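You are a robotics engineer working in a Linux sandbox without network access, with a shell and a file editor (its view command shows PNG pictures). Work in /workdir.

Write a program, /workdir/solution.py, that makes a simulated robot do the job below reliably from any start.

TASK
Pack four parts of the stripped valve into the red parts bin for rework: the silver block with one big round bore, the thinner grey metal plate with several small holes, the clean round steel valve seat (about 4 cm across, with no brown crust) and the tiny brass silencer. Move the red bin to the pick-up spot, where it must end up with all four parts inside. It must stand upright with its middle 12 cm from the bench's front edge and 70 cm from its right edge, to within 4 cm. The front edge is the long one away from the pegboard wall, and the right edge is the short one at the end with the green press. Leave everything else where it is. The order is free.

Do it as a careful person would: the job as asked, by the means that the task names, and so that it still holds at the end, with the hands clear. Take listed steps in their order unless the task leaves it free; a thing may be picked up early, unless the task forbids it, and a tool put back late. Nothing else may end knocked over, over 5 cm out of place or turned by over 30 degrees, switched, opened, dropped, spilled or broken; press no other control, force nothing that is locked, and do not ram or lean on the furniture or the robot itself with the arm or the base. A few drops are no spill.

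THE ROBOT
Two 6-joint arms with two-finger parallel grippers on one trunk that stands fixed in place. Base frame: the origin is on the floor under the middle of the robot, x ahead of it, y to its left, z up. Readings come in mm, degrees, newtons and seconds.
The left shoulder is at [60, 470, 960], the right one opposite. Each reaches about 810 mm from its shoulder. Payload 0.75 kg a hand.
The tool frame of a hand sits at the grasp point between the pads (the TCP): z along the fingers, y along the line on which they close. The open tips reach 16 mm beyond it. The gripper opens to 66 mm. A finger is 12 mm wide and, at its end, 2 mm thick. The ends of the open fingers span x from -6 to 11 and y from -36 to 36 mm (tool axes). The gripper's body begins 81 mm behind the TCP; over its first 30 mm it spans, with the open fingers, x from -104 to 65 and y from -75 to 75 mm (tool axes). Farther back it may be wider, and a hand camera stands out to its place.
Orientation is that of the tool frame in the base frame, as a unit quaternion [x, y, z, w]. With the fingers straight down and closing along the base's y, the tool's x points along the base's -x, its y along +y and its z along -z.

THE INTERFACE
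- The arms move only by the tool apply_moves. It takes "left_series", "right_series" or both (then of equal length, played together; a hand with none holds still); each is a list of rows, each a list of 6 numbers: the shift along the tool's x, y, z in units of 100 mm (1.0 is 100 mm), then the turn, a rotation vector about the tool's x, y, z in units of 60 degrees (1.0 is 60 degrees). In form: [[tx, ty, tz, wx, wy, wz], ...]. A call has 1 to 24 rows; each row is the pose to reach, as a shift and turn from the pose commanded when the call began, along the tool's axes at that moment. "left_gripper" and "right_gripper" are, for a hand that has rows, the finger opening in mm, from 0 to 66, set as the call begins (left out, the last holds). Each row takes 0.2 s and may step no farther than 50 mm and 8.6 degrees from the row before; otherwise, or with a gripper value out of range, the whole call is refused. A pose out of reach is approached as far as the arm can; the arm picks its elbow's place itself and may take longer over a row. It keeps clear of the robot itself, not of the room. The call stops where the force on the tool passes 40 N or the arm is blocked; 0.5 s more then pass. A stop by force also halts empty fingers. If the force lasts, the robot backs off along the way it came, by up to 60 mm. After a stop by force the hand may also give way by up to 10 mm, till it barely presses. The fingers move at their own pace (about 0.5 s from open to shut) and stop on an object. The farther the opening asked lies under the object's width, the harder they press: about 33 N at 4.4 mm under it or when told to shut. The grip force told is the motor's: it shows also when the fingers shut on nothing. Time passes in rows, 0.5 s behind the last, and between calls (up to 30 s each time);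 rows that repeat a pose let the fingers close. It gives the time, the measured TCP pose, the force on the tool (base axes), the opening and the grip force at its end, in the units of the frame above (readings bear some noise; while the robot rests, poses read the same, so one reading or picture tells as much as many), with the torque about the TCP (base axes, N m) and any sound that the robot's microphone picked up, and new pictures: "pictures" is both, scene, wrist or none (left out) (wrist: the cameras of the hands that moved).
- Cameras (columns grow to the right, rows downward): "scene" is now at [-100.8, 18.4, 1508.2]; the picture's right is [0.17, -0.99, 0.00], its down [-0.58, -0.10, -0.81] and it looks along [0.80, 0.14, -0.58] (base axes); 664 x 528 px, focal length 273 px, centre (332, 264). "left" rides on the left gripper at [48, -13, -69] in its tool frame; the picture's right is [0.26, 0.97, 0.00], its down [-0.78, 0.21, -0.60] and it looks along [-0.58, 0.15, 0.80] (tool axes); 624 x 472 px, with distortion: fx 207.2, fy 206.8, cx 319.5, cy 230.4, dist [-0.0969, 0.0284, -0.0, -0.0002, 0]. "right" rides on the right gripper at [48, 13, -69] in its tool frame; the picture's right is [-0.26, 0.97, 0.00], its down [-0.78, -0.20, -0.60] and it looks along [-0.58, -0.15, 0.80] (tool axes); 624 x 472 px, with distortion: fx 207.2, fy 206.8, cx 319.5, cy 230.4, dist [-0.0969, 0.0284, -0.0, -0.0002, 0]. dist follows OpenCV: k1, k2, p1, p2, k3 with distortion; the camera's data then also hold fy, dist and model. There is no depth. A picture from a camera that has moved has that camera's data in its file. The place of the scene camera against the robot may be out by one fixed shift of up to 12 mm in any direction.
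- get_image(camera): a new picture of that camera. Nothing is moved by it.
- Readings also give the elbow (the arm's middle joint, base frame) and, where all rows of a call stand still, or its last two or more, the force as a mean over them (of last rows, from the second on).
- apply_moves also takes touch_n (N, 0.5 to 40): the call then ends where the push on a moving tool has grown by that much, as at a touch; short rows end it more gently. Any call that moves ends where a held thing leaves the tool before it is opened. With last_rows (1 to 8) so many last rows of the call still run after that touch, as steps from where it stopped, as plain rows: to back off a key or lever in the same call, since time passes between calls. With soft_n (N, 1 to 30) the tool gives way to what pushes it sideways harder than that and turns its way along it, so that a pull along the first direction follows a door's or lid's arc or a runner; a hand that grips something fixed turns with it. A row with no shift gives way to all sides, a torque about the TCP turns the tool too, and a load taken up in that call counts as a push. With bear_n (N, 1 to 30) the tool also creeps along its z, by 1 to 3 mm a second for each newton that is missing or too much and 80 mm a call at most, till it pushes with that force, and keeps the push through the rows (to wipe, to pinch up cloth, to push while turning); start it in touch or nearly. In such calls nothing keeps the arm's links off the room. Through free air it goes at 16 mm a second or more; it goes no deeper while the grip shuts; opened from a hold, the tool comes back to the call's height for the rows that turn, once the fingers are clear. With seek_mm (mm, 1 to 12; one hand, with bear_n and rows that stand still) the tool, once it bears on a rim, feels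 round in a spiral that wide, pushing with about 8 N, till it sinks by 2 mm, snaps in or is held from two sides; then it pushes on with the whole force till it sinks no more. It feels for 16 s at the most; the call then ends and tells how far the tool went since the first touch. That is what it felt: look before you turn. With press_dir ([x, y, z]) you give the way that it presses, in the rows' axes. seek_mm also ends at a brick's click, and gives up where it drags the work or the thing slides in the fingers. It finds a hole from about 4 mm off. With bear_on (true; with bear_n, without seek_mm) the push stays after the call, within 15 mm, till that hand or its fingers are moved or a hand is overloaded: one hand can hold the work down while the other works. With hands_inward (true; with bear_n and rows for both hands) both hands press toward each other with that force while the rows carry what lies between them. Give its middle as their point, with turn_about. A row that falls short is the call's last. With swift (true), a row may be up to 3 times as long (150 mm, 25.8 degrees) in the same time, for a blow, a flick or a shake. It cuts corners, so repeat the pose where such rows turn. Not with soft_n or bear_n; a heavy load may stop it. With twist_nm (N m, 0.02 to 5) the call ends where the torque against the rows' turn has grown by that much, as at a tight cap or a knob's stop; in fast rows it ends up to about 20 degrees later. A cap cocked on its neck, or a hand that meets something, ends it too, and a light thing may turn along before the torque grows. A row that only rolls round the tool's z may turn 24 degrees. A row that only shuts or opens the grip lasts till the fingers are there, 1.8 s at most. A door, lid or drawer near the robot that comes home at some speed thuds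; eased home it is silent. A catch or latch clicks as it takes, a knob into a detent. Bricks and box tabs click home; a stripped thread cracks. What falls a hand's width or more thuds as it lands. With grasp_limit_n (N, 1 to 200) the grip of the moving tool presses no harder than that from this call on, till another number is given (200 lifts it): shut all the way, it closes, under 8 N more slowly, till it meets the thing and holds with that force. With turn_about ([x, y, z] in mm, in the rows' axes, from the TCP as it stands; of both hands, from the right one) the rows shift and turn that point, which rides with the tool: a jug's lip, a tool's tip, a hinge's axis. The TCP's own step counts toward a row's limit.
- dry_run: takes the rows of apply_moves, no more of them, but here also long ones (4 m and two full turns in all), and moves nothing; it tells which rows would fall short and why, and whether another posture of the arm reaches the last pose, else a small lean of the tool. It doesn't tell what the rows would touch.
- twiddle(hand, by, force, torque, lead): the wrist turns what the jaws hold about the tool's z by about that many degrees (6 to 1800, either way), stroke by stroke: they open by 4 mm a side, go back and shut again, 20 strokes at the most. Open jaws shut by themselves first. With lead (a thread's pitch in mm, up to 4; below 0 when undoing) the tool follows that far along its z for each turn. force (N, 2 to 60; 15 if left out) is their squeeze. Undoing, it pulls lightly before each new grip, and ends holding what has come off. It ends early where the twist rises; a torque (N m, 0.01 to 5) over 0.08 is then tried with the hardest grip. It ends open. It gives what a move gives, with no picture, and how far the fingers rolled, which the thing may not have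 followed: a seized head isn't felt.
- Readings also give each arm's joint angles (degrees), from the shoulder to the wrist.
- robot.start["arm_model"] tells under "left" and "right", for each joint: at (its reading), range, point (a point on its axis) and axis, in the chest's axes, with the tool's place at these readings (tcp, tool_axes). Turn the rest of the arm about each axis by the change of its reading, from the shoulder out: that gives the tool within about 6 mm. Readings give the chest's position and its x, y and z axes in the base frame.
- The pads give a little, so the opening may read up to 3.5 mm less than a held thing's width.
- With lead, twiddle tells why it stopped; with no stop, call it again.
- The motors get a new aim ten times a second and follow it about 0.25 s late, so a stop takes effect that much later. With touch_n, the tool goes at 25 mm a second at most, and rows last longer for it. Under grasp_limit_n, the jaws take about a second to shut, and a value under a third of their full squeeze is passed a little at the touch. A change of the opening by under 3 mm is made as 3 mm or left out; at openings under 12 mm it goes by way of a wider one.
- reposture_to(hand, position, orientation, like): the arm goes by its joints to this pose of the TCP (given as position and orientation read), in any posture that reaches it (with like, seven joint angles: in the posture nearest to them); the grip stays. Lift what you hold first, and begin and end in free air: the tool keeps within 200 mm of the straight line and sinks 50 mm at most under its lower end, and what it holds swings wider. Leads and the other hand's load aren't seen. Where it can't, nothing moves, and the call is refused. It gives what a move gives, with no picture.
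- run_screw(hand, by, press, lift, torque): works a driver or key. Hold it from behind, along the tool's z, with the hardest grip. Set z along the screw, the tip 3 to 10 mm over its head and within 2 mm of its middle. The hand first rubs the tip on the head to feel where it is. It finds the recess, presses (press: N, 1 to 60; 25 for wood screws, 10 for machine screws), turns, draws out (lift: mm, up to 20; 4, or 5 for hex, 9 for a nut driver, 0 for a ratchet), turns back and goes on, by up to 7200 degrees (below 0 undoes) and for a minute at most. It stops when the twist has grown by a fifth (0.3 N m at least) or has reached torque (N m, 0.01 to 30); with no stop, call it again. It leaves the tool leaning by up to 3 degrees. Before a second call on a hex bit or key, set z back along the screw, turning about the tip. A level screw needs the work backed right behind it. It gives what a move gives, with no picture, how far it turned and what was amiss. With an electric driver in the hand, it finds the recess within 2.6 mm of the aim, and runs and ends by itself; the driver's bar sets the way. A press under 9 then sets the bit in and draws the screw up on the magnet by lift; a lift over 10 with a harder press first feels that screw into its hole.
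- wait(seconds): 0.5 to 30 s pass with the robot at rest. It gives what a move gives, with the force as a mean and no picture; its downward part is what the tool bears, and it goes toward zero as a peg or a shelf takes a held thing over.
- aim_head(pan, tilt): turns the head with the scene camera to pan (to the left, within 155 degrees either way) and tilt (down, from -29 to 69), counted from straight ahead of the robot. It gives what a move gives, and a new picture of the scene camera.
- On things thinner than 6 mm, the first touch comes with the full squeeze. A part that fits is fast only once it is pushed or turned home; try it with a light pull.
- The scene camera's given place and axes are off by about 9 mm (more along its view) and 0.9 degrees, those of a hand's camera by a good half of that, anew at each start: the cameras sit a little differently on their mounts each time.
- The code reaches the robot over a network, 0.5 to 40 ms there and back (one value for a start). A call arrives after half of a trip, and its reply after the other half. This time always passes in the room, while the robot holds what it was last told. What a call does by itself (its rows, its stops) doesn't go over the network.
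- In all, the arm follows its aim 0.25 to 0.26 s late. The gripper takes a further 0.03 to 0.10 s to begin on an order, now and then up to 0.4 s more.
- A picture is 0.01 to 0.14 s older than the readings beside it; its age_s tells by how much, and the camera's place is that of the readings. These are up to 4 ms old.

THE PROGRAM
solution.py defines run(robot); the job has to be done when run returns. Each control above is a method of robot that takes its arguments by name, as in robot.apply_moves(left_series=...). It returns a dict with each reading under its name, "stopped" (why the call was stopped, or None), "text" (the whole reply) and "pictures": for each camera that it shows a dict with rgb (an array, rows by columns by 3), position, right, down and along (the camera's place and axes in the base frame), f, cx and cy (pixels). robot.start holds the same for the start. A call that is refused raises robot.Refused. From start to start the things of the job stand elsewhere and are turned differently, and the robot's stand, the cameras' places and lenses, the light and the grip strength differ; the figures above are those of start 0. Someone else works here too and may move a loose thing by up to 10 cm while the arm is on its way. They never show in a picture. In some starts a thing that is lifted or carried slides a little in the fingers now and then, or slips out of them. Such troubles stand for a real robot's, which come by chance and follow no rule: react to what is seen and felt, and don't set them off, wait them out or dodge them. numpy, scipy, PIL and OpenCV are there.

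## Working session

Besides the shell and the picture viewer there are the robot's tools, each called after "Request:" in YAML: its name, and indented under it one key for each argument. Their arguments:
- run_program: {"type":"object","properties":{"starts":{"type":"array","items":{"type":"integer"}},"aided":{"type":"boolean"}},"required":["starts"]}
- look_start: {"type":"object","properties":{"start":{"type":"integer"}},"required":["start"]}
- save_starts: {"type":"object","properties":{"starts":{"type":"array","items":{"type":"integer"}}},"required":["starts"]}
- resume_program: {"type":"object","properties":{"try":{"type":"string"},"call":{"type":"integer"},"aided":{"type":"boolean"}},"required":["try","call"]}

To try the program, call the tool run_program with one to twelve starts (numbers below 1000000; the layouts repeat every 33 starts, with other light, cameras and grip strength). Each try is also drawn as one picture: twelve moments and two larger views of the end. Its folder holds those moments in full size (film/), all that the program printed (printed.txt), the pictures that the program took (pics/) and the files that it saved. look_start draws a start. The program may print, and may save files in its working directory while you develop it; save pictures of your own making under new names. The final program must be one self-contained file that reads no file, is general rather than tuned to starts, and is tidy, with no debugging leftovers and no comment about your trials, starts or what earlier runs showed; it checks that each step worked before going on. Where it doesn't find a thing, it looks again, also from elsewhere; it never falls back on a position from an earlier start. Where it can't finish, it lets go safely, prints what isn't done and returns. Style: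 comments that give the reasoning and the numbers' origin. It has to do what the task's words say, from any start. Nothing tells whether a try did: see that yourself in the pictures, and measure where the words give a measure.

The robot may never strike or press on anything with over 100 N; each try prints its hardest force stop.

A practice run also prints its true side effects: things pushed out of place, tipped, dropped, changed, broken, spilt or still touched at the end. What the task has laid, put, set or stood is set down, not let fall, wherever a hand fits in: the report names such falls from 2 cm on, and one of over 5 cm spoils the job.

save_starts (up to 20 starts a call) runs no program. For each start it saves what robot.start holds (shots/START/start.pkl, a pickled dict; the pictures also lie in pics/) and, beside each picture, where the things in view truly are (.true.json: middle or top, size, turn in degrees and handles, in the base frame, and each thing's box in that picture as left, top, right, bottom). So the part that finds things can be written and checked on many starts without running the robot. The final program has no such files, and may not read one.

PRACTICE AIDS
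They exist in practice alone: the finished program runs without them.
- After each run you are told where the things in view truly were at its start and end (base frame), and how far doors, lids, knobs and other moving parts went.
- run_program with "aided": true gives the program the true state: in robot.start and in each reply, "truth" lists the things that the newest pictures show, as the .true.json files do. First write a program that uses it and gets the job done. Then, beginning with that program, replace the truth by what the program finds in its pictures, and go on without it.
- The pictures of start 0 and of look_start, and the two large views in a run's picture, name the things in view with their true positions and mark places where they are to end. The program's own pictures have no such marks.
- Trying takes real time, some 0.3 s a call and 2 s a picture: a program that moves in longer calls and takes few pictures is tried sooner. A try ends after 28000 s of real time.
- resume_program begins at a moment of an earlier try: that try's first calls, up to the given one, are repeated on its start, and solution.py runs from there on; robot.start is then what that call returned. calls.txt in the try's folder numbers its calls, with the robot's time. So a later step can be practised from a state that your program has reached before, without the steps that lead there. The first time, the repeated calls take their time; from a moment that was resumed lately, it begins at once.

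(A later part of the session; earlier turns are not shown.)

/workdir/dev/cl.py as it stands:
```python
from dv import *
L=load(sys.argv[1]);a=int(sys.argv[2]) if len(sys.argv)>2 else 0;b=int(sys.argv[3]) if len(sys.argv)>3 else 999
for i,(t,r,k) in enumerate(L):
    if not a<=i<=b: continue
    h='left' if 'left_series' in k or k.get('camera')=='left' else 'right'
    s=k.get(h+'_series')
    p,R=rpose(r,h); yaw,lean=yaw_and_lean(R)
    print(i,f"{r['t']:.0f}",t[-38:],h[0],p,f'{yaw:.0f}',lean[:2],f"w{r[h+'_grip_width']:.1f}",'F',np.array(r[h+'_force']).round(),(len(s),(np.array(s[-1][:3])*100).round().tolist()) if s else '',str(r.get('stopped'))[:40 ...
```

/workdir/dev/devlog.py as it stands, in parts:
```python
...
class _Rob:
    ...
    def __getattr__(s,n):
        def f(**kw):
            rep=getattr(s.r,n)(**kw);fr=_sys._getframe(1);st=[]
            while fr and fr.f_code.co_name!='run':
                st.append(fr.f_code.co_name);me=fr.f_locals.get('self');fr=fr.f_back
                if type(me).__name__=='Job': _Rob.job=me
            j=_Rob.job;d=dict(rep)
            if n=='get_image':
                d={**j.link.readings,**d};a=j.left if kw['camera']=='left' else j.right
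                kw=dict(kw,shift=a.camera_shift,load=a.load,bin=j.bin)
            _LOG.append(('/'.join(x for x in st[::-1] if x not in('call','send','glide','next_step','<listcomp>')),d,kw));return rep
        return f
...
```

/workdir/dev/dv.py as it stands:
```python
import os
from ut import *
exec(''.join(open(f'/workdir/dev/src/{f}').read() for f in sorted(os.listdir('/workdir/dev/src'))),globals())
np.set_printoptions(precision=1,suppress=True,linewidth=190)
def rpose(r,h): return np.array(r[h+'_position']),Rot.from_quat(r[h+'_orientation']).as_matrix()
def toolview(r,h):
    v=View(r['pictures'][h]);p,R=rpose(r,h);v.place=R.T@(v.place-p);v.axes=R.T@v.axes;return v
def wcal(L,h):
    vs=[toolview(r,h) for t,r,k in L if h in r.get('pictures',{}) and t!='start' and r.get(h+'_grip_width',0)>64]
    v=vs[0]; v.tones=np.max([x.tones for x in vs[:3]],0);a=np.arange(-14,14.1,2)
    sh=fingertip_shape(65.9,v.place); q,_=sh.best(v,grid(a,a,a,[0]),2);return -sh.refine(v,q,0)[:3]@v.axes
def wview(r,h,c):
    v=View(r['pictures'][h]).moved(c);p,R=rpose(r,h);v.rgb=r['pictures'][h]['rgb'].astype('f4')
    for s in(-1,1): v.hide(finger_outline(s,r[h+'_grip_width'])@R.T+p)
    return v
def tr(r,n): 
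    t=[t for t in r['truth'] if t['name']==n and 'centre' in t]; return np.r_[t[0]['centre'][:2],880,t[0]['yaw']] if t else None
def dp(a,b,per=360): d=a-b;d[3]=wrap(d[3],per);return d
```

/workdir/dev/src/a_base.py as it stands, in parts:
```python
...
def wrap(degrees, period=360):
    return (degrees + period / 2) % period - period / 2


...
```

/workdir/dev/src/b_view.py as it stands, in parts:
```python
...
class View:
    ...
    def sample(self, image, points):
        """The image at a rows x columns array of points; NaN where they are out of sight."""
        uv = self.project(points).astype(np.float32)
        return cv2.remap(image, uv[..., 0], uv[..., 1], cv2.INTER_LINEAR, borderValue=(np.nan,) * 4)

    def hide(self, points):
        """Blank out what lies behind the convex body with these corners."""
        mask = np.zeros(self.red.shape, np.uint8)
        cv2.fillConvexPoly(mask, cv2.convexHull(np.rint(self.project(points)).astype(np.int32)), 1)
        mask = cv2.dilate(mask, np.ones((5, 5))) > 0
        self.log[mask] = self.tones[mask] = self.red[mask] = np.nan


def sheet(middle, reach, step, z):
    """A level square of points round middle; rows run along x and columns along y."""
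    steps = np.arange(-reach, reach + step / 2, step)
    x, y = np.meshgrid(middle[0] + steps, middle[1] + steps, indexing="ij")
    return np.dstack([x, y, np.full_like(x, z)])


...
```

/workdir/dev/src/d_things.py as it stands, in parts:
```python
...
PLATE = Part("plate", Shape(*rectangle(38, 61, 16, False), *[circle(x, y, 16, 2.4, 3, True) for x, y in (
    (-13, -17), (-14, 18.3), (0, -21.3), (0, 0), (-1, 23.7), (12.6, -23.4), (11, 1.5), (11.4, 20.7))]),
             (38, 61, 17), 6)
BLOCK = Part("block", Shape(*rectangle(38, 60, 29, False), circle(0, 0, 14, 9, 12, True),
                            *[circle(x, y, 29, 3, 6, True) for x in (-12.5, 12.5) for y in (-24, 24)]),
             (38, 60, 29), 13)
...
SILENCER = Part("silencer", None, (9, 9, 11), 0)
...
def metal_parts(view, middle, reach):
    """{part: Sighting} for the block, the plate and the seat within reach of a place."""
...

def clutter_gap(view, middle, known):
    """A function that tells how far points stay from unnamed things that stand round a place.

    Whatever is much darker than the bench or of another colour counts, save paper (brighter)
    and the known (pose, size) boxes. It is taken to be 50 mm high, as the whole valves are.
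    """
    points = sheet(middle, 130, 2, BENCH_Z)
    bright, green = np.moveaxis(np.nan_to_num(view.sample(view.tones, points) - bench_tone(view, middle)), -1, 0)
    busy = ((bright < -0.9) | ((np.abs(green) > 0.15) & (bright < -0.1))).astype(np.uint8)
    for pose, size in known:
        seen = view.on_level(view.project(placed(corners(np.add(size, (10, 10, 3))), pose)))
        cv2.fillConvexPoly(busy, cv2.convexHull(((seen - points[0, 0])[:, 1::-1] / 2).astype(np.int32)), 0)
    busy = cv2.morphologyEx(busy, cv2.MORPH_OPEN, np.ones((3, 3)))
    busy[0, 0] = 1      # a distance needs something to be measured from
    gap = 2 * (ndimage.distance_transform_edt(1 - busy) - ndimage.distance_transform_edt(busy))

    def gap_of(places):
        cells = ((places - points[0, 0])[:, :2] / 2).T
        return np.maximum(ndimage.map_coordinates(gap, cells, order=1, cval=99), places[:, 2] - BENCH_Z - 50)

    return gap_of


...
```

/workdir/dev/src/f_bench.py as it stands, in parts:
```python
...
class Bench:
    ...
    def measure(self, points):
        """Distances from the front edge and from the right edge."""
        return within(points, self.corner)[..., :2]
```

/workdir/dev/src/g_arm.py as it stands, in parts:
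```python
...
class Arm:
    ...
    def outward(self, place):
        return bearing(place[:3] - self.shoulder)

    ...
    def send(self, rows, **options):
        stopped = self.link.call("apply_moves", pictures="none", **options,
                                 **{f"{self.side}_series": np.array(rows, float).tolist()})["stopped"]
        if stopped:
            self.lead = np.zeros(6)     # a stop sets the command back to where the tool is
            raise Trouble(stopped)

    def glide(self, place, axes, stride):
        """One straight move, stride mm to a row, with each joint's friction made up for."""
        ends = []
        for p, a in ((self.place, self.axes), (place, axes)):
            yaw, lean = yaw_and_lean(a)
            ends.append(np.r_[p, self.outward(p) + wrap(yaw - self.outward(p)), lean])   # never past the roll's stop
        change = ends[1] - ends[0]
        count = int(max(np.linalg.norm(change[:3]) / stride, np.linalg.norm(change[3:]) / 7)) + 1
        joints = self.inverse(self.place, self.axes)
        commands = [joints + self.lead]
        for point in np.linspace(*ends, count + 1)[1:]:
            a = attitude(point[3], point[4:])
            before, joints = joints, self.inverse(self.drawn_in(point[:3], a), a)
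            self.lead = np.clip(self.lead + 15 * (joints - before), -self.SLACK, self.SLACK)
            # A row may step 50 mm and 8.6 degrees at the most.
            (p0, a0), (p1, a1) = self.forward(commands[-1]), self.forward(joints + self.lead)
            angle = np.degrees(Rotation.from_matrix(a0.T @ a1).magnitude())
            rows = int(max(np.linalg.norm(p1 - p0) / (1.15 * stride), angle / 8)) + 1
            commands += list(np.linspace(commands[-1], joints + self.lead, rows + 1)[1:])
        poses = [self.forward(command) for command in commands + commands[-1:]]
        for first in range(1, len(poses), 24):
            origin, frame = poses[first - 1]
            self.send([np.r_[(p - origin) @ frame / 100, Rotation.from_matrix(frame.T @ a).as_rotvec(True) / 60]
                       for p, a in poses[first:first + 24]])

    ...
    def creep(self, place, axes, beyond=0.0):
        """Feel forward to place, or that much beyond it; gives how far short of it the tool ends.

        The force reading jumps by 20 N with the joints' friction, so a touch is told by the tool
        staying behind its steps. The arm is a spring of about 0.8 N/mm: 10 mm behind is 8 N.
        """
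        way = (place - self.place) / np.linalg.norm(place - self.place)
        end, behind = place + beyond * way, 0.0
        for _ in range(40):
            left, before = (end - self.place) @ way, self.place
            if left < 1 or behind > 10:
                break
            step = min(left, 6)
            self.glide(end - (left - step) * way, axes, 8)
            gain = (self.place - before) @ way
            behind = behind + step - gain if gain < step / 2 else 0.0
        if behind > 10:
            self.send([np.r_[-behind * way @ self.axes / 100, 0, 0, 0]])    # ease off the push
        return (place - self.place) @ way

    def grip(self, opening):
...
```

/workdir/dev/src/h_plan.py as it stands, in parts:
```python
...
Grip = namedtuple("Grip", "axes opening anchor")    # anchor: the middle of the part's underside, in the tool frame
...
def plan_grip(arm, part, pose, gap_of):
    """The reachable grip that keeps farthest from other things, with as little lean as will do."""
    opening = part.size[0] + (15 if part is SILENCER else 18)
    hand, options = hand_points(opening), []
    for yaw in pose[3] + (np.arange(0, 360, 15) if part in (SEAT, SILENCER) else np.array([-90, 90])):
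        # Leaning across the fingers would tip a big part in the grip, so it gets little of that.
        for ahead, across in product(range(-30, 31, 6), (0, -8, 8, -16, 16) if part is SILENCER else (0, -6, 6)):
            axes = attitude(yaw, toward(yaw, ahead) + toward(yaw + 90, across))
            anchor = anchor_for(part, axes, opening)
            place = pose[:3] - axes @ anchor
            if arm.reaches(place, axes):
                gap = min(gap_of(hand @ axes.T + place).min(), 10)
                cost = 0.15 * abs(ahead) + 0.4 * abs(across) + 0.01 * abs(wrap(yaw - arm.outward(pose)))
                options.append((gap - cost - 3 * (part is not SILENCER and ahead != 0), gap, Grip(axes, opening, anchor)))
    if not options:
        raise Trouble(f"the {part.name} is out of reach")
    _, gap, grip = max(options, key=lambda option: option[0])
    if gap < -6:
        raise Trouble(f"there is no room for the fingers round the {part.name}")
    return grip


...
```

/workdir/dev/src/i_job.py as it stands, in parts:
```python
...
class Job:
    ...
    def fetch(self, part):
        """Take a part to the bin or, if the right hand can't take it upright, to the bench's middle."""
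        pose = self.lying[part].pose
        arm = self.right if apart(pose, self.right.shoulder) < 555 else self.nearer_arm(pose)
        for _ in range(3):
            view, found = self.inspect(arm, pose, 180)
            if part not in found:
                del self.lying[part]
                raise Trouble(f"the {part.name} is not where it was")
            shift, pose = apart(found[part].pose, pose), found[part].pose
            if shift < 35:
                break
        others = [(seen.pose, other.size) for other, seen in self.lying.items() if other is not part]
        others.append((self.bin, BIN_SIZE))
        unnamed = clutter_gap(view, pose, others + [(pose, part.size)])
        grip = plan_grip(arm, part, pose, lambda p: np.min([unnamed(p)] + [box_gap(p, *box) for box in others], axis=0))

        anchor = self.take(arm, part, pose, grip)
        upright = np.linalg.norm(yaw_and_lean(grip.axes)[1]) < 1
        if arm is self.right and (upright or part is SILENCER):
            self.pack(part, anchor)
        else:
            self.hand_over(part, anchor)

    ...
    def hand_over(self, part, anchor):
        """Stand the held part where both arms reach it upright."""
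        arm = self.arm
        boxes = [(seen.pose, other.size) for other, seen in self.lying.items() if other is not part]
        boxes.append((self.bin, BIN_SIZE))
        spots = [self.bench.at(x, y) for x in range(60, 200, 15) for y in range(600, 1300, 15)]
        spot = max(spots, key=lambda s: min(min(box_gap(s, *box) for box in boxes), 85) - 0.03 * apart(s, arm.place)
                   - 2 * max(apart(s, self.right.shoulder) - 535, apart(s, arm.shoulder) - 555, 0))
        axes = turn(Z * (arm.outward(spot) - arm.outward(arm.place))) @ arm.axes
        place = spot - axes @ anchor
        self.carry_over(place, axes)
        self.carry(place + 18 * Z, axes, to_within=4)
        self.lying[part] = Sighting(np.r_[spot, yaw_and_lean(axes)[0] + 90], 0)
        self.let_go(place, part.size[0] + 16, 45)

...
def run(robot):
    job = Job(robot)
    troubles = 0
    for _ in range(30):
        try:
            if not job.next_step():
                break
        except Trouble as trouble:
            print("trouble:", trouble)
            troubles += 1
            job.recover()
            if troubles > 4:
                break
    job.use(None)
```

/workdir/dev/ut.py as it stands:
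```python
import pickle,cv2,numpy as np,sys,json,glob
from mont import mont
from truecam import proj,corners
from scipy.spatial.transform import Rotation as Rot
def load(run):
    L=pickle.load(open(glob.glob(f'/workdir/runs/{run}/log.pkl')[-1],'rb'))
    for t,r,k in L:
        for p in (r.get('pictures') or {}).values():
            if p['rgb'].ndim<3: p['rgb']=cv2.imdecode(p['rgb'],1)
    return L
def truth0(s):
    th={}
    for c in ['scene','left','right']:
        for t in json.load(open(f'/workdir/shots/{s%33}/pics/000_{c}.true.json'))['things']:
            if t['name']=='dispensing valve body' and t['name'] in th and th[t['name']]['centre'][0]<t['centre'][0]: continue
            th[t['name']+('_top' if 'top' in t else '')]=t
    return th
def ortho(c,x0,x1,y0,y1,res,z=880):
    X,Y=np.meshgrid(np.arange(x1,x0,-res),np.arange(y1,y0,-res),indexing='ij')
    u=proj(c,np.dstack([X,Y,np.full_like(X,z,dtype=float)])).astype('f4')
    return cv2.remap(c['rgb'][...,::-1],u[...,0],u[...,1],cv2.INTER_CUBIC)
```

```bash
cd /workdir/dev && cat ../runs/010_start9/out.txt | head -70; python cl.py 010_start9 60 135
```

```text
[27] bin check [-1.1  0.3 -1.9 -0. ] 0.03
[64] sight silencer [2.9 4.3 0.  0. ] 0.52
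[74] sight silencer [0. 1. 0. 0.] 0.55
[74] off [-0.4  2.3 -0. ]
[75] width 9.20
[79] pack [27.  2.  4. 90.] [ 0.3  2.5 -1.5 -0.3] 0.06 [ 2.3 -0.5  0. ]
[100] short -0.04 [-4.1 -2.4 -0.1]
[106] packed {'silencer': array([  26.3,    5.5,    4. , -276.3])}
[115] sight plate [-3.3 -2.4  0.3 -0.8] 0.88
[125] sight plate [-1.1 -0.6  0.  -0.2] 0.89
[125] off [-0.4 -1.5 -0.9]
[126] width 37.70
[148] sight plate [-1.8  4.8 -0.3  0.4] 0.98
[155] sight plate [-0.5  1.9  0.   0.2] 0.93
[155] off [-3.2  0.3 -0.6]
[160] sight plate [ 0.2 -0.3  0.2 -0.6] 0.93
[160] off [-0.6  0.2  0.6]
[161] width 38.80
[183] sight plate [-2.1  5.6 -1.6 -0.6] 0.97
[194] sight plate [0.1 1.1 1.1 0.4] 0.95
[194] off [-0.7  0.  -2.4]
[195] width 38.10
[217] sight plate [-2.2  5.3 -0.3  0.2] 0.99
[229] sight plate [-0.1  1.1 -0.  -0. ] 0.95
[229] off [-1.  -0.2 -0.2]
[230] width 38.80
[251] sight plate [-1.9  5.2  0.   0. ] 0.98
[262] sight plate [-0.1  1.5  0.7  0.2] 0.95
[262] off [-2.4  0.6 -1.1]
[263] width 38.10
[286] sight plate [-1.7  5.7 -2.2  0.6] 0.99
[293] sight plate [-0.1  1.5  0.7 -0.4] 0.94
[293] off [-1.3 -0.  -0.2]
[294] width 38.80
[317] sight plate [-2.   5.2 -0.3  0.2] 0.99
[325] sight plate [ 0.1  1.7 -0.4 -0.4] 0.93
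[325] off [-1.6 -0.2  0.1]
[326] width 38.80
[347] sight plate [-2.1  5.3 -0.6  0.2] 0.98
[355] sight plate [ 0.   1.6  0.  -0.2] 0.93
[355] off [-2.  -0.6 -1.4]
[356] width 37.70
[379] sight plate [-1.6  5.2 -1.6  0. ] 0.98
[389] sight plate [-0.1  1.8  0.7  0.2] 0.95
[389] off [-2.2 -0.1 -2. ]
[390] width 38.10
[411] sight plate [-2.1  5.6  0.3  0.4] 1.00
[421] sight plate [-0.3  1.5  0.   0. ] 0.95
[421] off [-1.8  0.3  1. ]
[422] width 38.40
[444] sight plate [-1.4  4.7 -1.   0.2] 0.97
[452] sight plate [-0.3  2.1  0.   0. ] 0.93
[452] off [-2.4 -0.1 -1.5]
[453] width 38.10
[477] sight plate [-2.2  5.8 -0.9  0.2] 0.98
[480] sight plate [ 0.2 -0.7  0.9  0. ] 0.99
[491] sight plate [-0.2  1.8 -0.2 -0.2] 0.95
[491] off [-2.4  1.   0.3]
[492] width 38.80
[515] sight plate [-1.6  5.  -1.3  0.2] 0.99
[526] sight plate [-0.3  2.   0.9  0.2] 0.94
[526] off [-2.   0.2 -1.3]
[527] width 38.10
[550] sight plate [-2.   5.7 -0.3 -0.2] 0.99
[552] sight plate [ 0.2 -0.2  0.   0.2] 0.98
[562] sight plate [-0.2  1.5  0.  -0.2] 0.94
[562] off [-2.7  0.5  1. ]
[563] width 38.40
[586] sight plate [-2.1  5.1 -0.3  0.2] 0.99
[594] sight plate [-0.3  1.4  0.   0. ] 0.95
60 89 fetch/take/grip r [ 490.  -167.1 1055.4] 35 [ 7.  -9.8] w23.8 F [-19. -13. -11.] (3, [0.0, 0.0, 0.0]) 
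61 91 fetch/take/travel/move r [ 492.8 -164.7 1029.9] 15 [-0.5  0.4] w23.8 F [-25. -18. -12.] (5, [3.0, 3.0, 26.0]) 
62 92 fetch/take/travel/move r [ 514.5 -150.6  949.3] 15 [-0.1 -0. ] w23.8 F [6. 4. 6.] (4, [-26.0, 7.0, 86.0]) 
63 93 fetch/take/travel/move r [ 519.8 -144.5  929.3] 15 [ 0.4 -0.1] w23.8 F [-24. -19.  -4.] (2, [-8.0, 8.0, 15.0]) 
64 93 fetch/take/sight/look r [ 519.8 -144.5  929.3] 15 [ 0.4 -0.1] w23.8 F [-24. -19.  -4.]  
65 94 fetch/take/move r [ 522.6 -142.2  928.8] 15 [0.1 0.1] w23.8 F [-26. -20.  -7.] (2, [-2.0, 1.0, 0.0]) 
66 95 fetch/take/creep r [ 522.3 -141.4  923.1] 15 [-0.3 -0.3] w23.8 F [24. 16.  5.] (2, [0.0, 0.0, -7.0]) 
67 96 fetch/take/creep r [ 522.5 -141.   916.9] 15 [ 0.1 -0.1] w23.8 F [22. 15.  4.] (2, [-1.0, -3.0, 6.0]) 
68 97 fetch/take/creep r [ 523.6 -142.2  912.7] 15 [ 0.2 -0.3] w23.8 F [8. 4. 4.] (3, [0.0, -2.0, 12.0]) 
69 98 fetch/take/creep r [ 520.7 -139.9  903.3] 15 [-0.1  0.5] w23.8 F [7. 4. 6.] (4, [4.0, 4.0, 18.0]) 
70 99 fetch/take/creep r [ 523.9 -142.7  897. ] 15 [-0.   0.1] w23.8 F [24. 19.  2.] (3, [-4.0, -5.0, -12.0]) 
71 100 fetch/take/creep r [ 523.7 -142.8  896.7] 15 [ 0.2 -0.3] w24.1 F [23. 15.  7.] (2, [2.0, 5.0, 6.0]) 
72 101 fetch/take/creep r [ 523.9 -142.5  896.8] 14 [ 0.2 -0.6] w24.5 F [-11. -12.  10.] (4, [3.0, 2.0, 24.0]) 
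73 102 fetch/take/creep r [ 522.7 -142.5  896.6] 14 [-0.2 -0. ] w24.1 F [-21. -19.  -1.] (1, [-0.0, -0.0, -12.0]) 
74 102 fetch/take/sight/look r [ 522.7 -142.5  896.6] 14 [-0.2 -0. ] w24.1 F [-21. -19.  -1.]  
75 104 fetch/take/grip r [ 522.  -142.4  896.4] 15 [-0.4  0.2] w9.2 F [-16. -15.   0.] (3, [0.0, 0.0, 0.0]) 
76 105 fetch/take/carry/move r [ 520.2 -138.7  919.6] 15 [-0.2  0.4] w9.2 F [-21. -14.  -6.] (5, [-1.0, 0.0, -30.0]) 
77 107 fetch/pack/carry_over/carry/move r [ 503.6 -150.3  992.4] 15 [-0.3  0.9] w9.2 F [-2. -2. -9.] (6, [21.0, -8.0, -91.0]) 
78 111 fetch/pack/carry_over/carry/move r [ 343.5 -247.  1054.6] -83 [ 0.2 -1. ] w9.2 F [13. 10.  5.] (16, [182.0, -53.0, -50.0]) 
79 111 fetch/pack/look r [ 343.5 -247.  1054.6] -83 [ 0.2 -1. ] w9.2 F [13. 10.  5.]  
80 113 fetch/pack/carry/move r [ 347.1 -263.9 1006.7] -84 [-2.1  0.7] w9.2 F [1. 2. 7.] (4, [-17.0, 6.0, 58.0]) 
81 114 fetch/pack/carry/move r [ 350.  -270.8  987.9] -84 [-2.1  0.7] w9.2 F [0. 2. 7.] (2, [-7.0, 2.0, 19.0]) 
82 114 fetch/pack/creep r [ 350.2 -271.4  982.1] -83 [-2.3  0.4] w9.2 F [2. 1. 6.] (2, [2.0, -1.0, 6.0]) 
83 116 fetch/pack/creep r [ 350.2 -270.3  976.9] -83 [-2.5  0.5] w9.2 F [ 2. -0.  6.] (2, [1.0, -1.0, 6.0]) 
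84 116 fetch/pack/creep r [ 350.3 -270.3  970.4] -83 [-2.3  0.5] w9.2 F [1. 2. 6.] (2, [-2.0, 1.0, 6.0]) 
85 117 fetch/pack/creep r [ 349.8 -270.2  965.1] -84 [-2.1  0.6] w9.2 F [2. 2. 6.] (2, [-0.0, -0.0, 6.0]) 
86 118 fetch/pack/creep r [ 349.3 -271.8  957.9] -84 [-2.3  0.4] w9.2 F [1. 0. 5.] (2, [1.0, -1.0, 6.0]) 
87 119 fetch/pack/creep r [ 350.4 -270.8  953.7] -84 [-2.4  0.6] w9.2 F [2. 1. 7.] (2, [2.0, 0.0, 6.0]) 
88 120 fetch/pack/creep r [ 349.8 -270.4  947.4] -83 [-2.2  0.4] w9.2 F [2. 1. 7.] (2, [0.0, -1.0, 6.0]) 
89 121 fetch/pack/creep r [ 349.3 -272.1  940.9] -84 [-2.4  0.3] w9.2 F [1. 2. 7.] (2, [-3.0, 1.0, 6.0]) 
90 122 fetch/pack/creep r [ 350.3 -270.2  935.1] -83 [-2.   0.7] w9.2 F [2. 2. 7.] (2, [2.0, 0.0, 6.0]) 
91 123 fetch/pack/carry/move r [ 349.3 -270.6  932.2] -84 [-2.4  0.4] w9.2 F [3. 1. 7.] (2, [1.0, -1.0, 3.0]) 
92 124 fetch/pack/creep r [ 350.2 -271.2  926. ] -84 [-2.5  0.7] w9.2 F [1. 3. 6.] (2, [-1.0, 1.0, 6.0]) 
93 125 fetch/pack/creep r [ 349.4 -270.2  919.9] -84 [-2.3  0.5] w9.2 F [3. 0. 6.] (2, [3.0, -2.0, 6.0]) 
94 126 fetch/pack/creep r [ 349.8 -271.2  914.7] -83 [-2.3  0.5] w9.2 F [2. 3. 8.] (2, [-2.0, 1.0, 6.0]) 
95 126 fetch/pack/creep r [ 348.3 -270.8  907.3] -84 [-2.1  0.4] w9.2 F [-1. -2.  3.] (2, [3.0, -1.0, 6.0]) 
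96 127 fetch/pack/creep r [ 349.7 -271.4  902.1] -84 [-2.2  0.8] w9.2 F [0. 1. 5.] (2, [-2.0, 3.0, 6.0]) 
97 128 fetch/pack/creep r [ 350.8 -271.   899.7] -84 [-2.5  0.3] w9.2 F [ 4.  1. 18.] (2, [2.0, -1.0, 6.0]) 
98 129 fetch/pack/creep r [ 352.1 -270.   899.9] -83 [-1.7 -0.5] w9.2 F [ 4.  2. 25.] (2, [-1.0, -0.0, 6.0]) 
99 130 fetch/pack/creep r [ 352.  -270.2  900. ] -84 [-1.7 -0.5] w9.2 F [-3. -4. 25.] (2, [0.0, -5.0, 6.0]) 
100 131 fetch/pack/creep r [ 345.6 -273.4  900.2] -84 [-2.8  1.6] w9.2 F [-7. -8.  3.] (1, [-0.0, -0.0, -16.0]) 
101 132 fetch/pack/grip r [ 345.8 -273.3  900.1] -84 [-2.8  1.6] w17.3 F [4. 4. 2.] (3, [0.0, 0.0, 0.0]) 
102 135 fetch/pack/move r [ 345.8 -270.8  997.4] -84 [-2.7  1.3] w17.3 F [-1. -1. -9.] (9, [-4.0, -2.0, -111.0]) 
103 136 h/pack/inspect_bin/inspect/travel/move r [ 344.8 -271.8 1029.9] -83 [-2.8  1.3] w17.3 F [-2.  0. -9.] (2, [-1.0, -1.0, -33.0]) 
104 140 h/pack/inspect_bin/inspect/travel/move r [ 346.4 -242.  1077.1] 38 [-0.2  0.2] w17.3 F [-10. -10.  -9.] (19, [29.0, 5.0, -40.0]) 
105 142 fetch/pack/inspect_bin/inspect/grip r [ 346.4 -241.9 1077. ] 38 [-0.1  0.2] w66.0 F [1. 2. 1.] (3, [0.0, 0.0, 0.0]) 
106 142 fetch/pack/inspect_bin/inspect/look r [ 346.4 -241.9 1077. ] 38 [-0.1  0.2] w66.0 F [1. 2. 1.]  
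107 147 fetch/inspect/use/park/travel/move r [ 198.  -681.5 1144.5] -50 [ 2.  -0.4] w66.0 F [ -4.  10. -11.] (16, [392.0, -255.0, -69.0]) 
108 151 fetch/inspect/travel/move l [ 353.5  336.8 1070.8] -35 [1.7 0.2] w66.0 F [-11.   5.  -4.] (14, [165.0, -342.0, 80.0]) 
109 152 fetch/inspect/travel/move l [ 399.6  228.9 1058.8] -35 [ 0.5 -0. ] w66.0 F [-13.  10.  -9.] (5, [-98.0, -63.0, 9.0]) 
110 152 fetch/inspect/look l [ 399.6  228.9 1058.8] -35 [ 0.5 -0. ] w66.0 F [-13.  10.  -9.]  
111 154 fetch/take/grip l [ 399.2  227.8 1059.4] -35 [0.3 0.1] w56.1 F [-12.   9.  -8.] (3, [0.0, 0.0, 0.0]) 
112 156 fetch/take/travel/move l [ 405.7  227.8 1028.6] -51 [0.3 0.4] w56.1 F [ 2. -2.  6.] (4, [-6.0, 6.0, 35.0]) 
113 157 fetch/take/travel/move l [405.8 225.1 953.9] -51 [-0.3 -0. ] w56.1 F [ 2. -0.  5.] (4, [-3.0, -2.0, 74.0]) 
114 158 fetch/take/travel/move l [406.7 228.  934.9] -50 [-0.2 -0.2] w56.1 F [ 1. -1.  6.] (2, [1.0, 5.0, 19.0]) 
115 158 fetch/take/sight/look l [406.7 228.  934.9] -50 [-0.2 -0.2] w56.1 F [ 1. -1.  6.]  
116 159 fetch/take/move l [404.5 222.4 935.9] -52 [-0.  -0.1] w56.1 F [-12.   9.  -3.] (2, [-5.0, -7.0, -5.0]) 
117 160 fetch/take/move l [404.2 224.  933.3] -52 [ 0.1 -0. ] w56.1 F [10. -8.  2.] (2, [4.0, 1.0, -4.0]) 
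118 161 fetch/take/creep l [404.8 224.8 927.9] -51 [0.2 0.2] w56.1 F [ 0. -1.  6.] (3, [1.0, -0.0, 16.0]) 
119 162 fetch/take/creep l [405.1 223.2 921.6] -52 [-0.1  0. ] w56.1 F [ 2. -1.  5.] (2, [-1.0, -4.0, 6.0]) 
120 163 fetch/take/creep l [403.5 223.5 915.8] -52 [-0.2 -0.1] w56.1 F [ 3. -1.  6.] (2, [1.0, 0.0, 6.0]) 
121 164 fetch/take/creep l [404.4 225.1 910.4] -51 [ 0.3 -0.4] w56.1 F [ 2. -1.  6.] (2, [0.0, 2.0, 6.0]) 
122 164 fetch/take/creep l [404.1 223.2 903.3] -52 [0.  0.1] w56.1 F [-0. -0.  6.] (2, [-1.0, -1.0, 6.0]) 
123 165 fetch/take/creep l [403.8 223.  902.8] -52 [-0.   0.3] w56.1 F [ 3. -2.  5.] (2, [0.0, 1.0, -2.0]) 
124 166 fetch/take/creep l [403.7 224.3 900.7] -51 [0.  0.1] w56.1 F [ 8. -7. -2.] (2, [-1.0, 1.0, -9.0]) 
125 166 fetch/take/sight/look l [403.7 224.3 900.7] -51 [0.  0.1] w56.1 F [ 8. -7. -2.]  
126 168 fetch/take/grip l [403.8 225.1 900. ] -51 [-0.1 -0.2] w37.7 F [ 9. -8.  0.] (3, [0.0, 0.0, 0.0]) 
127 169 fetch/take/carry/move l [403.6 224.6 922.7] -51 [0.  0.1] w37.7 F [  1.  -1. -10.] (4, [-3.0, 1.0, -30.0]) 
128 170 fetch/hand_over/carry_over/carry/move l [403.  225.  948.4] -51 [ 0. -0.] w37.7 F [ 2. -1. -9.] (3, [0.0, 0.0, -26.0]) 
129 173 fetch/hand_over/carry_over/carry/move l [302.8  -1.4 949.2] -79 [ 0.5 -0.5] w37.7 F [-11.  22.  -6.] (12, [-113.0, -224.0, 16.0]) 
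130 174 fetch/hand_over/carry/move l [306.   -1.7 917.4] -78 [0.5 0.2] w37.7 F [ 2. -5.  4.] (3, [1.0, 4.0, 35.0]) 
131 175 fetch/hand_over/let_go/creep l [305.6  -1.8 910.9] -78 [0.3 0.2] w37.7 F [ 2. -2.  5.] (2, [-1.0, -4.0, 6.0]) 
132 176 fetch/hand_over/let_go/creep l [305.   -3.2 906.3] -78 [0.4 0.1] w37.7 F [1. 0. 5.] (2, [-0.0, -0.0, 6.0]) 
133 177 fetch/hand_over/let_go/creep l [304.7  -2.7 898.9] -78 [0.4 0.3] w37.7 F [-3.  4.  1.] (2, [1.0, 1.0, 6.0]) 
134 178 fetch/hand_over/let_go/creep l [304.7  -2.8 898.4] -78 [ 0.6 -0. ] w37.7 F [ 2. -3. 11.] (2, [-0.0, -2.0, 6.0]) 
135 179 fetch/hand_over/let_go/creep l [305.1  -2.8 898.4] -78 [ 0.  -0.2] w37.7 F [  5. -10.  19.] (2, [1.0, 2.0, 6.0]) 
```

```bash
cd /workdir/dev && python cl.py 010_start9 136 172 | cut -c1-120
```

```text
136 180 fetch/hand_over/let_go/creep l [303.8  -1.3 898.7] -78 [0.4 0.1] w37.7 F [-7. 12.  0.] (1, [0.0, 1.0, -11.0]) 
137 181 fetch/hand_over/let_go/grip l [303.6  -0.7 896.7] -78 [0.8 0.5] w53.7 F [-4.  8.  0.] (3, [0.0, 0.0, 0.0]) 
138 183 fetch/hand_over/let_go/move l [305.   -2.7 941. ] -78 [0.9 0.6] w53.7 F [-0.  0. -8.] (6, [-2.0, 0.0, -67.0]) 
139 184 fetch/inspect/use/park/travel/move l [ 302.5    2.7 1035.8] -78 [0.3 0.4] w53.7 F [-15.  25. -11.] (4, [4.0, -2.
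140 189 fetch/inspect/use/park/travel/move l [ 199.9  684.4 1139.3] 50 [-2.6 -0.2] w53.7 F [ -5. -10. -10.] (22, [689.0,
141 193 fetch/inspect/travel/move r [ 276.7 -166.  1065.1] 62 [ 1.6 -1.7] w66.0 F [ -8. -12.  -7.] (18, [346.0, 395.0, 9
142 195 fetch/inspect/travel/move r [ 300.9  -11.  1060. ] 62 [ 2.9 -1.9] w66.0 F [-12. -26. -13.] (6, [-144.0, 53.0, 12
143 195 fetch/inspect/look r [ 300.9  -11.  1060. ] 62 [ 2.9 -1.9] w66.0 F [-12. -26. -13.]  
144 197 fetch/take/grip r [ 300.6  -10.6 1060.1] 62 [ 2.9 -1.9] w56.1 F [ -8. -18.  -8.] (3, [0.0, 0.0, 0.0]) 
145 199 fetch/take/travel/move r [ 308.2  -14.4 1031.7] 98 [-0.3  5.9] w56.1 F [ -8. -13.  -4.] (7, [1.0, -11.0, 30.0]) 
146 200 fetch/take/travel/move r [311.9  -6.7 950.2] 97 [-0.9  5.8] w56.1 F [3. 4. 6.] (4, [-8.0, -11.0, 82.0]) 
147 201 fetch/take/travel/move r [313.4  -4.1 934.5] 97 [-1.   5.9] w56.1 F [2. 6. 6.] (2, [-1.0, -5.0, 15.0]) 
148 201 fetch/take/sight/look r [313.4  -4.1 934.5] 97 [-1.   5.9] w56.1 F [2. 6. 6.]  
149 202 fetch/take/move r [311.4   0.9 935.4] 98 [-0.9  6. ] w56.1 F [-14. -25.  -5.] (2, [-8.0, 4.0, -4.0]) 
150 203 fetch/take/creep r [310.5   1.  925.7] 98 [-1.1  6.3] w56.1 F [15. 26.  4.] (2, [1.0, 2.0, -5.0]) 
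151 204 fetch/take/creep r [309.9   0.9 918. ] 98 [-0.9  6. ] w56.1 F [16. 26.  3.] (2, [1.0, -0.0, 6.0]) 
152 204 fetch/take/creep r [308.7   1.  912.4] 98 [-0.8  5.9] w56.1 F [16. 27.  2.] (2, [-0.0, 1.0, 6.0]) 
153 206 fetch/take/creep r [308.6   0.6 907.3] 98 [-0.7  6. ] w56.1 F [10. 19.  3.] (3, [3.0, -3.0, 15.0]) 
154 207 fetch/take/creep r [308.   -0.8 900.6] 98 [-0.9  5.8] w56.1 F [2. 1. 2.] (3, [-1.0, 2.0, 14.0]) 
155 207 fetch/take/sight/look r [308.   -0.8 900.6] 98 [-0.9  5.8] w56.1 F [2. 1. 2.]  
156 208 fetch/take/move r [308.3   2.4 912.8] 98 [-0.6  6. ] w56.1 F [-12. -23.  -5.] (2, [-5.0, 1.0, -13.0]) 
157 209 fetch/take/move r [307.1   2.1 908.9] 98 [-0.6  6. ] w56.1 F [4. 6. 6.] (2, [2.0, 0.0, 10.0]) 
158 210 fetch/take/creep r [306.4   3.  904.1] 97 [-0.5  5.8] w56.1 F [3. 5. 6.] (2, [-0.0, -1.0, 6.0]) 
159 210 fetch/take/creep r [308.    1.6 902. ] 98 [-1.2  6.1] w56.1 F [-14. -23.  -5.] (2, [1.0, -4.0, -3.0]) 
160 210 fetch/take/sight/look r [308.    1.6 902. ] 98 [-1.2  6.1] w56.1 F [-14. -23.  -5.]  
161 212 fetch/take/grip r [308.7   1.6 902.3] 98 [-1.3  6. ] w38.8 F [-11. -19.  -0.] (3, [0.0, 0.0, 0.0]) 
162 213 fetch/take/carry/move r [308.3   0.7 920.6] 98 [-2.   6.4] w37.7 F [ -2.  -4. -10.] (5, [-0.0, 4.0, -42.0]) 
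163 214 fetch/hand_over/carry_over/carry/move r [308.3   0.6 931.7] 98 [-2.1  6.5] w37.7 F [ -2.  -2. -10.] (2, [0.0, 2.
164 215 fetch/hand_over/carry_over/carry/move r [304.4   0.8 933.1] 98 [-2.2  6.6] w37.7 F [17. 29.  3.] (2, [0.0, 7.0, 
165 216 fetch/hand_over/carry/move r [306.1   3.2 925.3] 98 [-1.3  6.1] w37.7 F [4. 9. 5.] (2, [0.0, -7.0, 26.0]) 
166 217 fetch/hand_over/let_go/creep r [306.8   2.8 922.2] 98 [-1.3  6. ] w37.7 F [ 8. 15.  4.] (2, [0.0, 0.0, -1.0]) 
167 218 fetch/hand_over/let_go/creep r [305.3   1.6 912.2] 98 [-1.4  6.1] w37.7 F [15. 26.  0.] (2, [-3.0, 4.0, -3.0]) 
168 219 fetch/hand_over/let_go/creep r [305.2   1.4 905.6] 98 [-1.3  6.1] w37.7 F [ 9. 19.  1.] (3, [2.0, -4.0, 12.0]) 
169 220 fetch/hand_over/let_go/creep r [305.8   1.1 904.2] 98 [-0.7  6.1] w37.7 F [4. 7. 7.] (3, [1.0, -1.0, 16.0]) 
170 221 fetch/hand_over/let_go/creep r [305.7   1.  904.2] 98 [-0.9  5.6] w37.7 F [-3. -7.  7.] (2, [-1.0, 2.0, 6.0]) 
171 222 fetch/hand_over/let_go/creep r [304.6   0.7 905.1] 99 [-1.8  6.1] w37.7 F [-13. -23.  -5.] (1, [-1.0, 1.0, -11.0
172 224 fetch/hand_over/let_go/grip r [304.8   0.6 905.2] 99 [-1.8  6. ] w53.7 F [ 0. -1. -1.] (3, [0.0, 0.0, 0.0]) 
```

```bash
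cd /workdir/dev && cat >> dv.py <<'E'
def rview(L,i):
    t,r,k=L[i];h=k['camera'];v=wview(r,h,k['shift']);p,R=rpose(r,h)
    if k['load'] is not None: v.hide(k['load']@R.T+p)
    return v
def show(name,ims,cols=3,s=1):
    ims=[cv2.resize(np.ascontiguousarray(x),None,fx=s,fy=s,interpolation=cv2.INTER_CUBIC) for x in ims]
    h=max(x.shape[0] for x in ims);w=max(x.shape[1] for x in ims);rows=-(-len(ims)//cols)
    o=np.zeros((rows*h,cols*w,3),'u1')
    for i,x in enumerate(ims): o[i//cols*h:,i%cols*w:][:x.shape[0],:x.shape[1]]=x
    cv2.imwrite(f'/workdir/v/{name}.png',o[...,::-1])
def pic(L,i): return list(L[i][1]['pictures'].values())[0]['rgb']
def top(v,mid,reach,step=.5,z=880): return np.nan_to_num(v.sample(v.rgb,sheet(mid,reach,step,z)))[::-1,::-1].astype('u1')
E
cat > t1.py <<'E'
from dv import *
L=load('010_start9');v=rview(L,143);pose=metal_parts(v,[305,0,880],100)[PLATE].pose
g=clutter_gap(v,pose,[(pose,PLATE.size),(np.array([341,114,880,-97]),BLOCK.size)])
P=sheet(pose,130,.5,880);G=g(P.reshape(-1,3)).reshape(P.shape[:2])[::-1,::-1]
a=top(v,pose,130);b=a.copy();b[G<0]=(255,0,0)
show('a',[pic(L,143),a,b])
E
python t1.py
```

```text
(no output)
```

View /workdir/v/a.png

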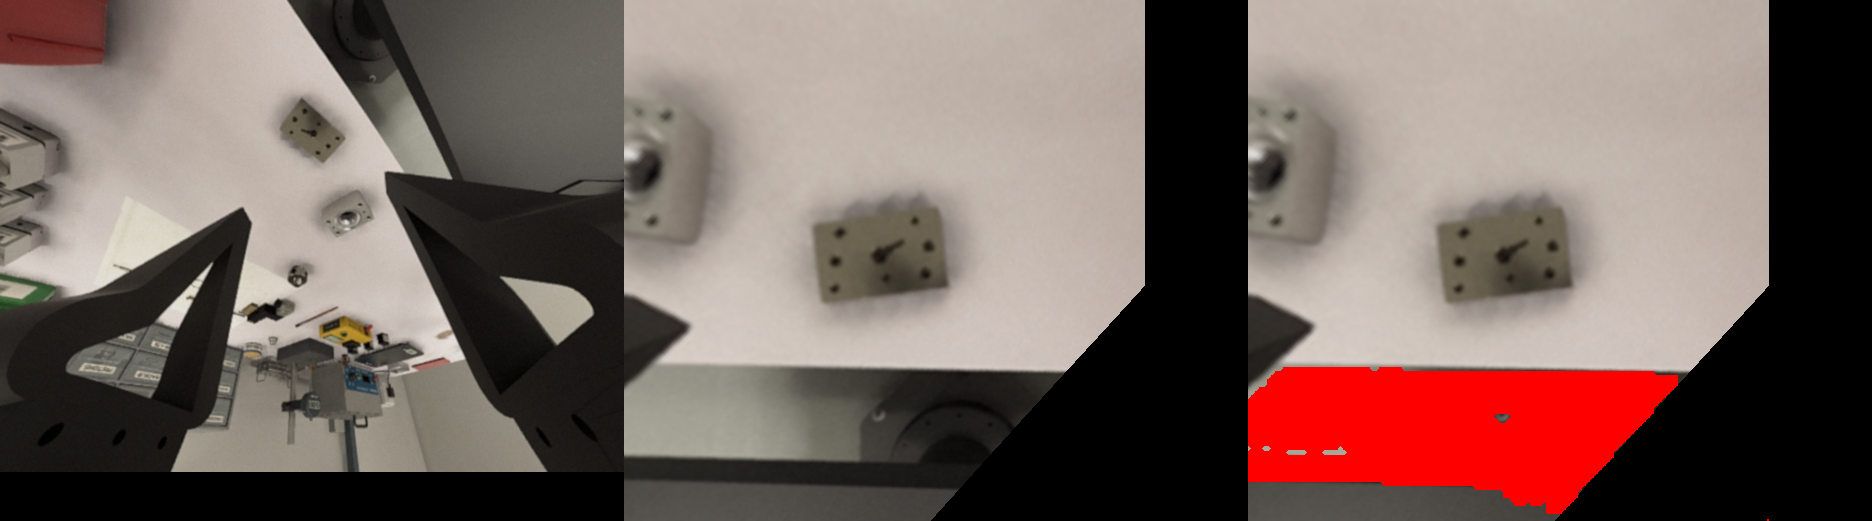

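```bash
cd /workdir/dev
python - <<'E'
def sub(f,a,b,n=1):
    s=open('src/'+f).read();assert a in s,(f,a);open('src/'+f,'w').write(s.replace(a,b) if n==0 else s.replace(a,b,n))
sub('g_arm.py','''        end, behind = place + beyond * way, 0.0
        for _ in range(40):
            left, before = (end - self.place) @ way, self.place
            if left < 1 or behind > 10:
                break
            step = min(left, 6)
            self.glide(end - (left - step) * way, axes, 8)
            gain = (self.place - before) @ way
            behind = behind + step - gain if gain < step / 2 else 0.0
        if behind > 10:
            self.send([np.r_[-behind * way @ self.axes / 100, 0, 0, 0]])    # ease off the push
        return (place - self.place) @ way
''','''        end, behind = place + beyond * way, -5.0      # the first step may go into the joints' slack
        for _ in range(50):
            left, before = (end - self.place) @ way, self.place
            step = min(left, 5)
            if left < 1.5:
                break
            if behind > 0:
                self.nudge(step * way)
            else:
                self.glide(end - (left - step) * way, axes, 8)
            gain = (self.place - before) @ way
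            behind = behind + step - gain if gain < step / 2 else 0.0
            if behind > 7:
                self.nudge(-behind * way)
                break
        return (place - self.place) @ way
''')
sub('g_arm.py','''    def glide(self''','''    def nudge(self, shift):
        self.send([np.r_[shift @ self.axes / 100, 0, 0, 0]] * 2)

    def glide(self''')
sub('g_arm.py','The arm is a spring of about 0.8 N/mm: 10 mm behind is 8 N.','The arm is a spring of about 1 N/mm, so that takes some 8 N.')
sub('d_things.py','def clutter_gap(view, middle, known):','def clutter_gap(view, middle, known, bench):')
sub('d_things.py','''    for pose, size in known:
        seen''','''    busy[bench.measure(points)[..., 0] < 20] = 0     # the floor shows beyond the front edge
    for pose, size in known:
        seen''')
sub('i_job.py','others + [(pose, part.size)])','others + [(pose, part.size)], self.bench)')
sub('i_job.py','range(60, 200, 15)','range(85, 200, 15)')
sub('h_plan.py','''                cost = 0.15 * abs(ahead) + 0.4 * abs(across) + 0.01 * abs(wrap(yaw - arm.outward(pose)))
                options.append((gap - cost - 3 * (part is not SILENCER and ahead != 0), gap, Grip(axes, opening, anchor)))
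''','''                cost = 0.15 * abs(ahead) + 0.4 * abs(across) + 0.01 * abs(wrap(yaw - arm.outward(pose)))
                if part is not SILENCER and (ahead or across):
                    cost += 8       # such a grip won't fit into the bin, so the part must be taken twice
                options.append((gap - cost, gap, Grip(axes, opening, anchor)))
''')
sub('i_job.py','for _ in range(30):\n        try','for _ in range(16):\n        try')
E
sed -i "s/('call','send','glide',/('call','send','glide','nudge',/" devlog.py; python build.py dev
```

```text
1229 lines
```

Request:
run_program:
  starts: [9]
  aided: true

```text
start 9: the program ran to its end; ended at 448 s after 343 calls; force stops 0; side effects: none; picture: runs/011_start9/film.png
truly, at the start (base frame, mm): valve seat middle [491.0, 166.0, 899.0], turned 16.0 degrees; rework bin top [379.0, 0.0, 884.0], turned -82.0 degrees; cylinder block middle [341.0, 114.0, 894.0], turned -97.0 degrees; manifold plate middle [401.0, 227.0, 888.0], turned -145.0 degrees; rework bin middle [379.0, 0.0, 920.0], turned -82.0 degrees; workbench top top [580.0, 100.0, 880.0], turned -90.0 degrees; dust cap middle [555.0, -205.0, 948.0], turned -86.0 degrees; dispensing valve body middle [554.0, -205.0, 916.0], turned -86.0 degrees; gland nut middle [603.0, 214.0, 891.0], turned to 0.0 degrees (shut 0.0, open 360.0); coil connector middle [609.0, 237.0, 891.0], turned -88.0 degrees; grease brush middle [600.0, 335.0, 883.0], turned 2.0 degrees; solenoid valve middle [665.0, 233.0, 891.0], turned -88.0 degrees; dust cap middle [650.0, -210.0, 948.0], turned -97.0 degrees
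truly, at the end (base frame, mm): valve seat middle [491.0, 166.0, 899.0], turned 16.0 degrees; rework bin top [364.0, -237.0, 884.0], turned -83.0 degrees; cylinder block middle [429.0, -247.0, 903.0], turned 116.0 degrees; manifold plate middle [354.0, -224.0, 892.0], turned 98.0 degrees; rework bin middle [364.0, -237.0, 920.0], turned -83.0 degrees; workbench top top [580.0, 100.0, 880.0], turned -90.0 degrees; test record slip middle [325.0, -766.0, 881.0], its own corners [[275.0, -732.0, 880.0], [275.0, -800.0, 880.0], [375.0, -800.0, 880.0], [375.0, -732.0, 880.0]], 100% lying open; test record slip middle [329.0, -838.0, 881.0], its own corners [[279.0, -804.0, 880.0], [279.0, -872.0, 880.0], [379.0, -872.0, 880.0], [379.0, -804.0, 880.0]], 100% lying open; blue rag middle [379.0, -593.0, 881.0], its own corners [[241.0, -476.0, 881.0], [257.0, -714.0, 881.0], [500.0, -702.0, 881.0], [485.0, -464.0, 882.0]], 100% lying open; test record slip middle [325.0, -910.0, 881.0], its own corners [[275.0, -876.0, 880.0], [275.0, -944.0, 881.0], [375.0, -944.0, 880.0], [375.0, -876.0, 880.0]], 100% lying open; ink pad middle [435.0, -795.0, 886.0], turned -88.0 degrees; rubber stamp middle [440.0, -895.0, 918.0], turned -90.0 degrees; parts scale tare button middle [529.0, 705.0, 899.0], slid to -0.0 (shut 0.0, open 2.0); stem guide block middle [545.0, -730.0, 895.0], turned -82.0 degrees; solenoid coil middle [540.0, 575.0, 895.0], turned -80.0 degrees; stem guide block middle [540.0, -815.0, 895.0], turned -96.0 degrees
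truly, parts that move: gland nut turns from 0 (shut) to 360 (open) degrees: 0 at the start, 0 to 0 on the way, 0 at the end; vice jaw slides from 0 (shut) to 80 (open) mm: 0 at the start, 0 to 0 on the way, 0 at the end; parts scale tare button slides from 0 (shut) to 2 (open) mm: -0 at the start, -0 to -0 on the way, -0 at the end; coil tester switch turns from -25 (shut) to 25 (open) degrees: -25 at the start, -25 to -25 on the way, -25 at the end; measure button slides from 0 (shut) to 3 (open) mm: -0 at the start, -0 to -0 on the way, -0 at the end; vice screw bar turns from 0 (shut) to 200 (open) degrees: 0 at the start, 0 to 0 on the way, 0 at the end; tester power switch turns from -25 (shut) to 25 (open) degrees: -25 at the start, -25 to -25 on the way, -25 at the end; clamp pad slides from 0 (shut) to 3 (open) mm: -0 at the start, -0 to -0 on the way, -0 at the end
[66] trouble: the silencer is no longer under the hand
[180] trouble: the fingers met something beside the plate
[210] trouble: the bin's place is unclear
[215] trouble: the plate is not where it was
[340] trouble: the hand met the bin's wall
```

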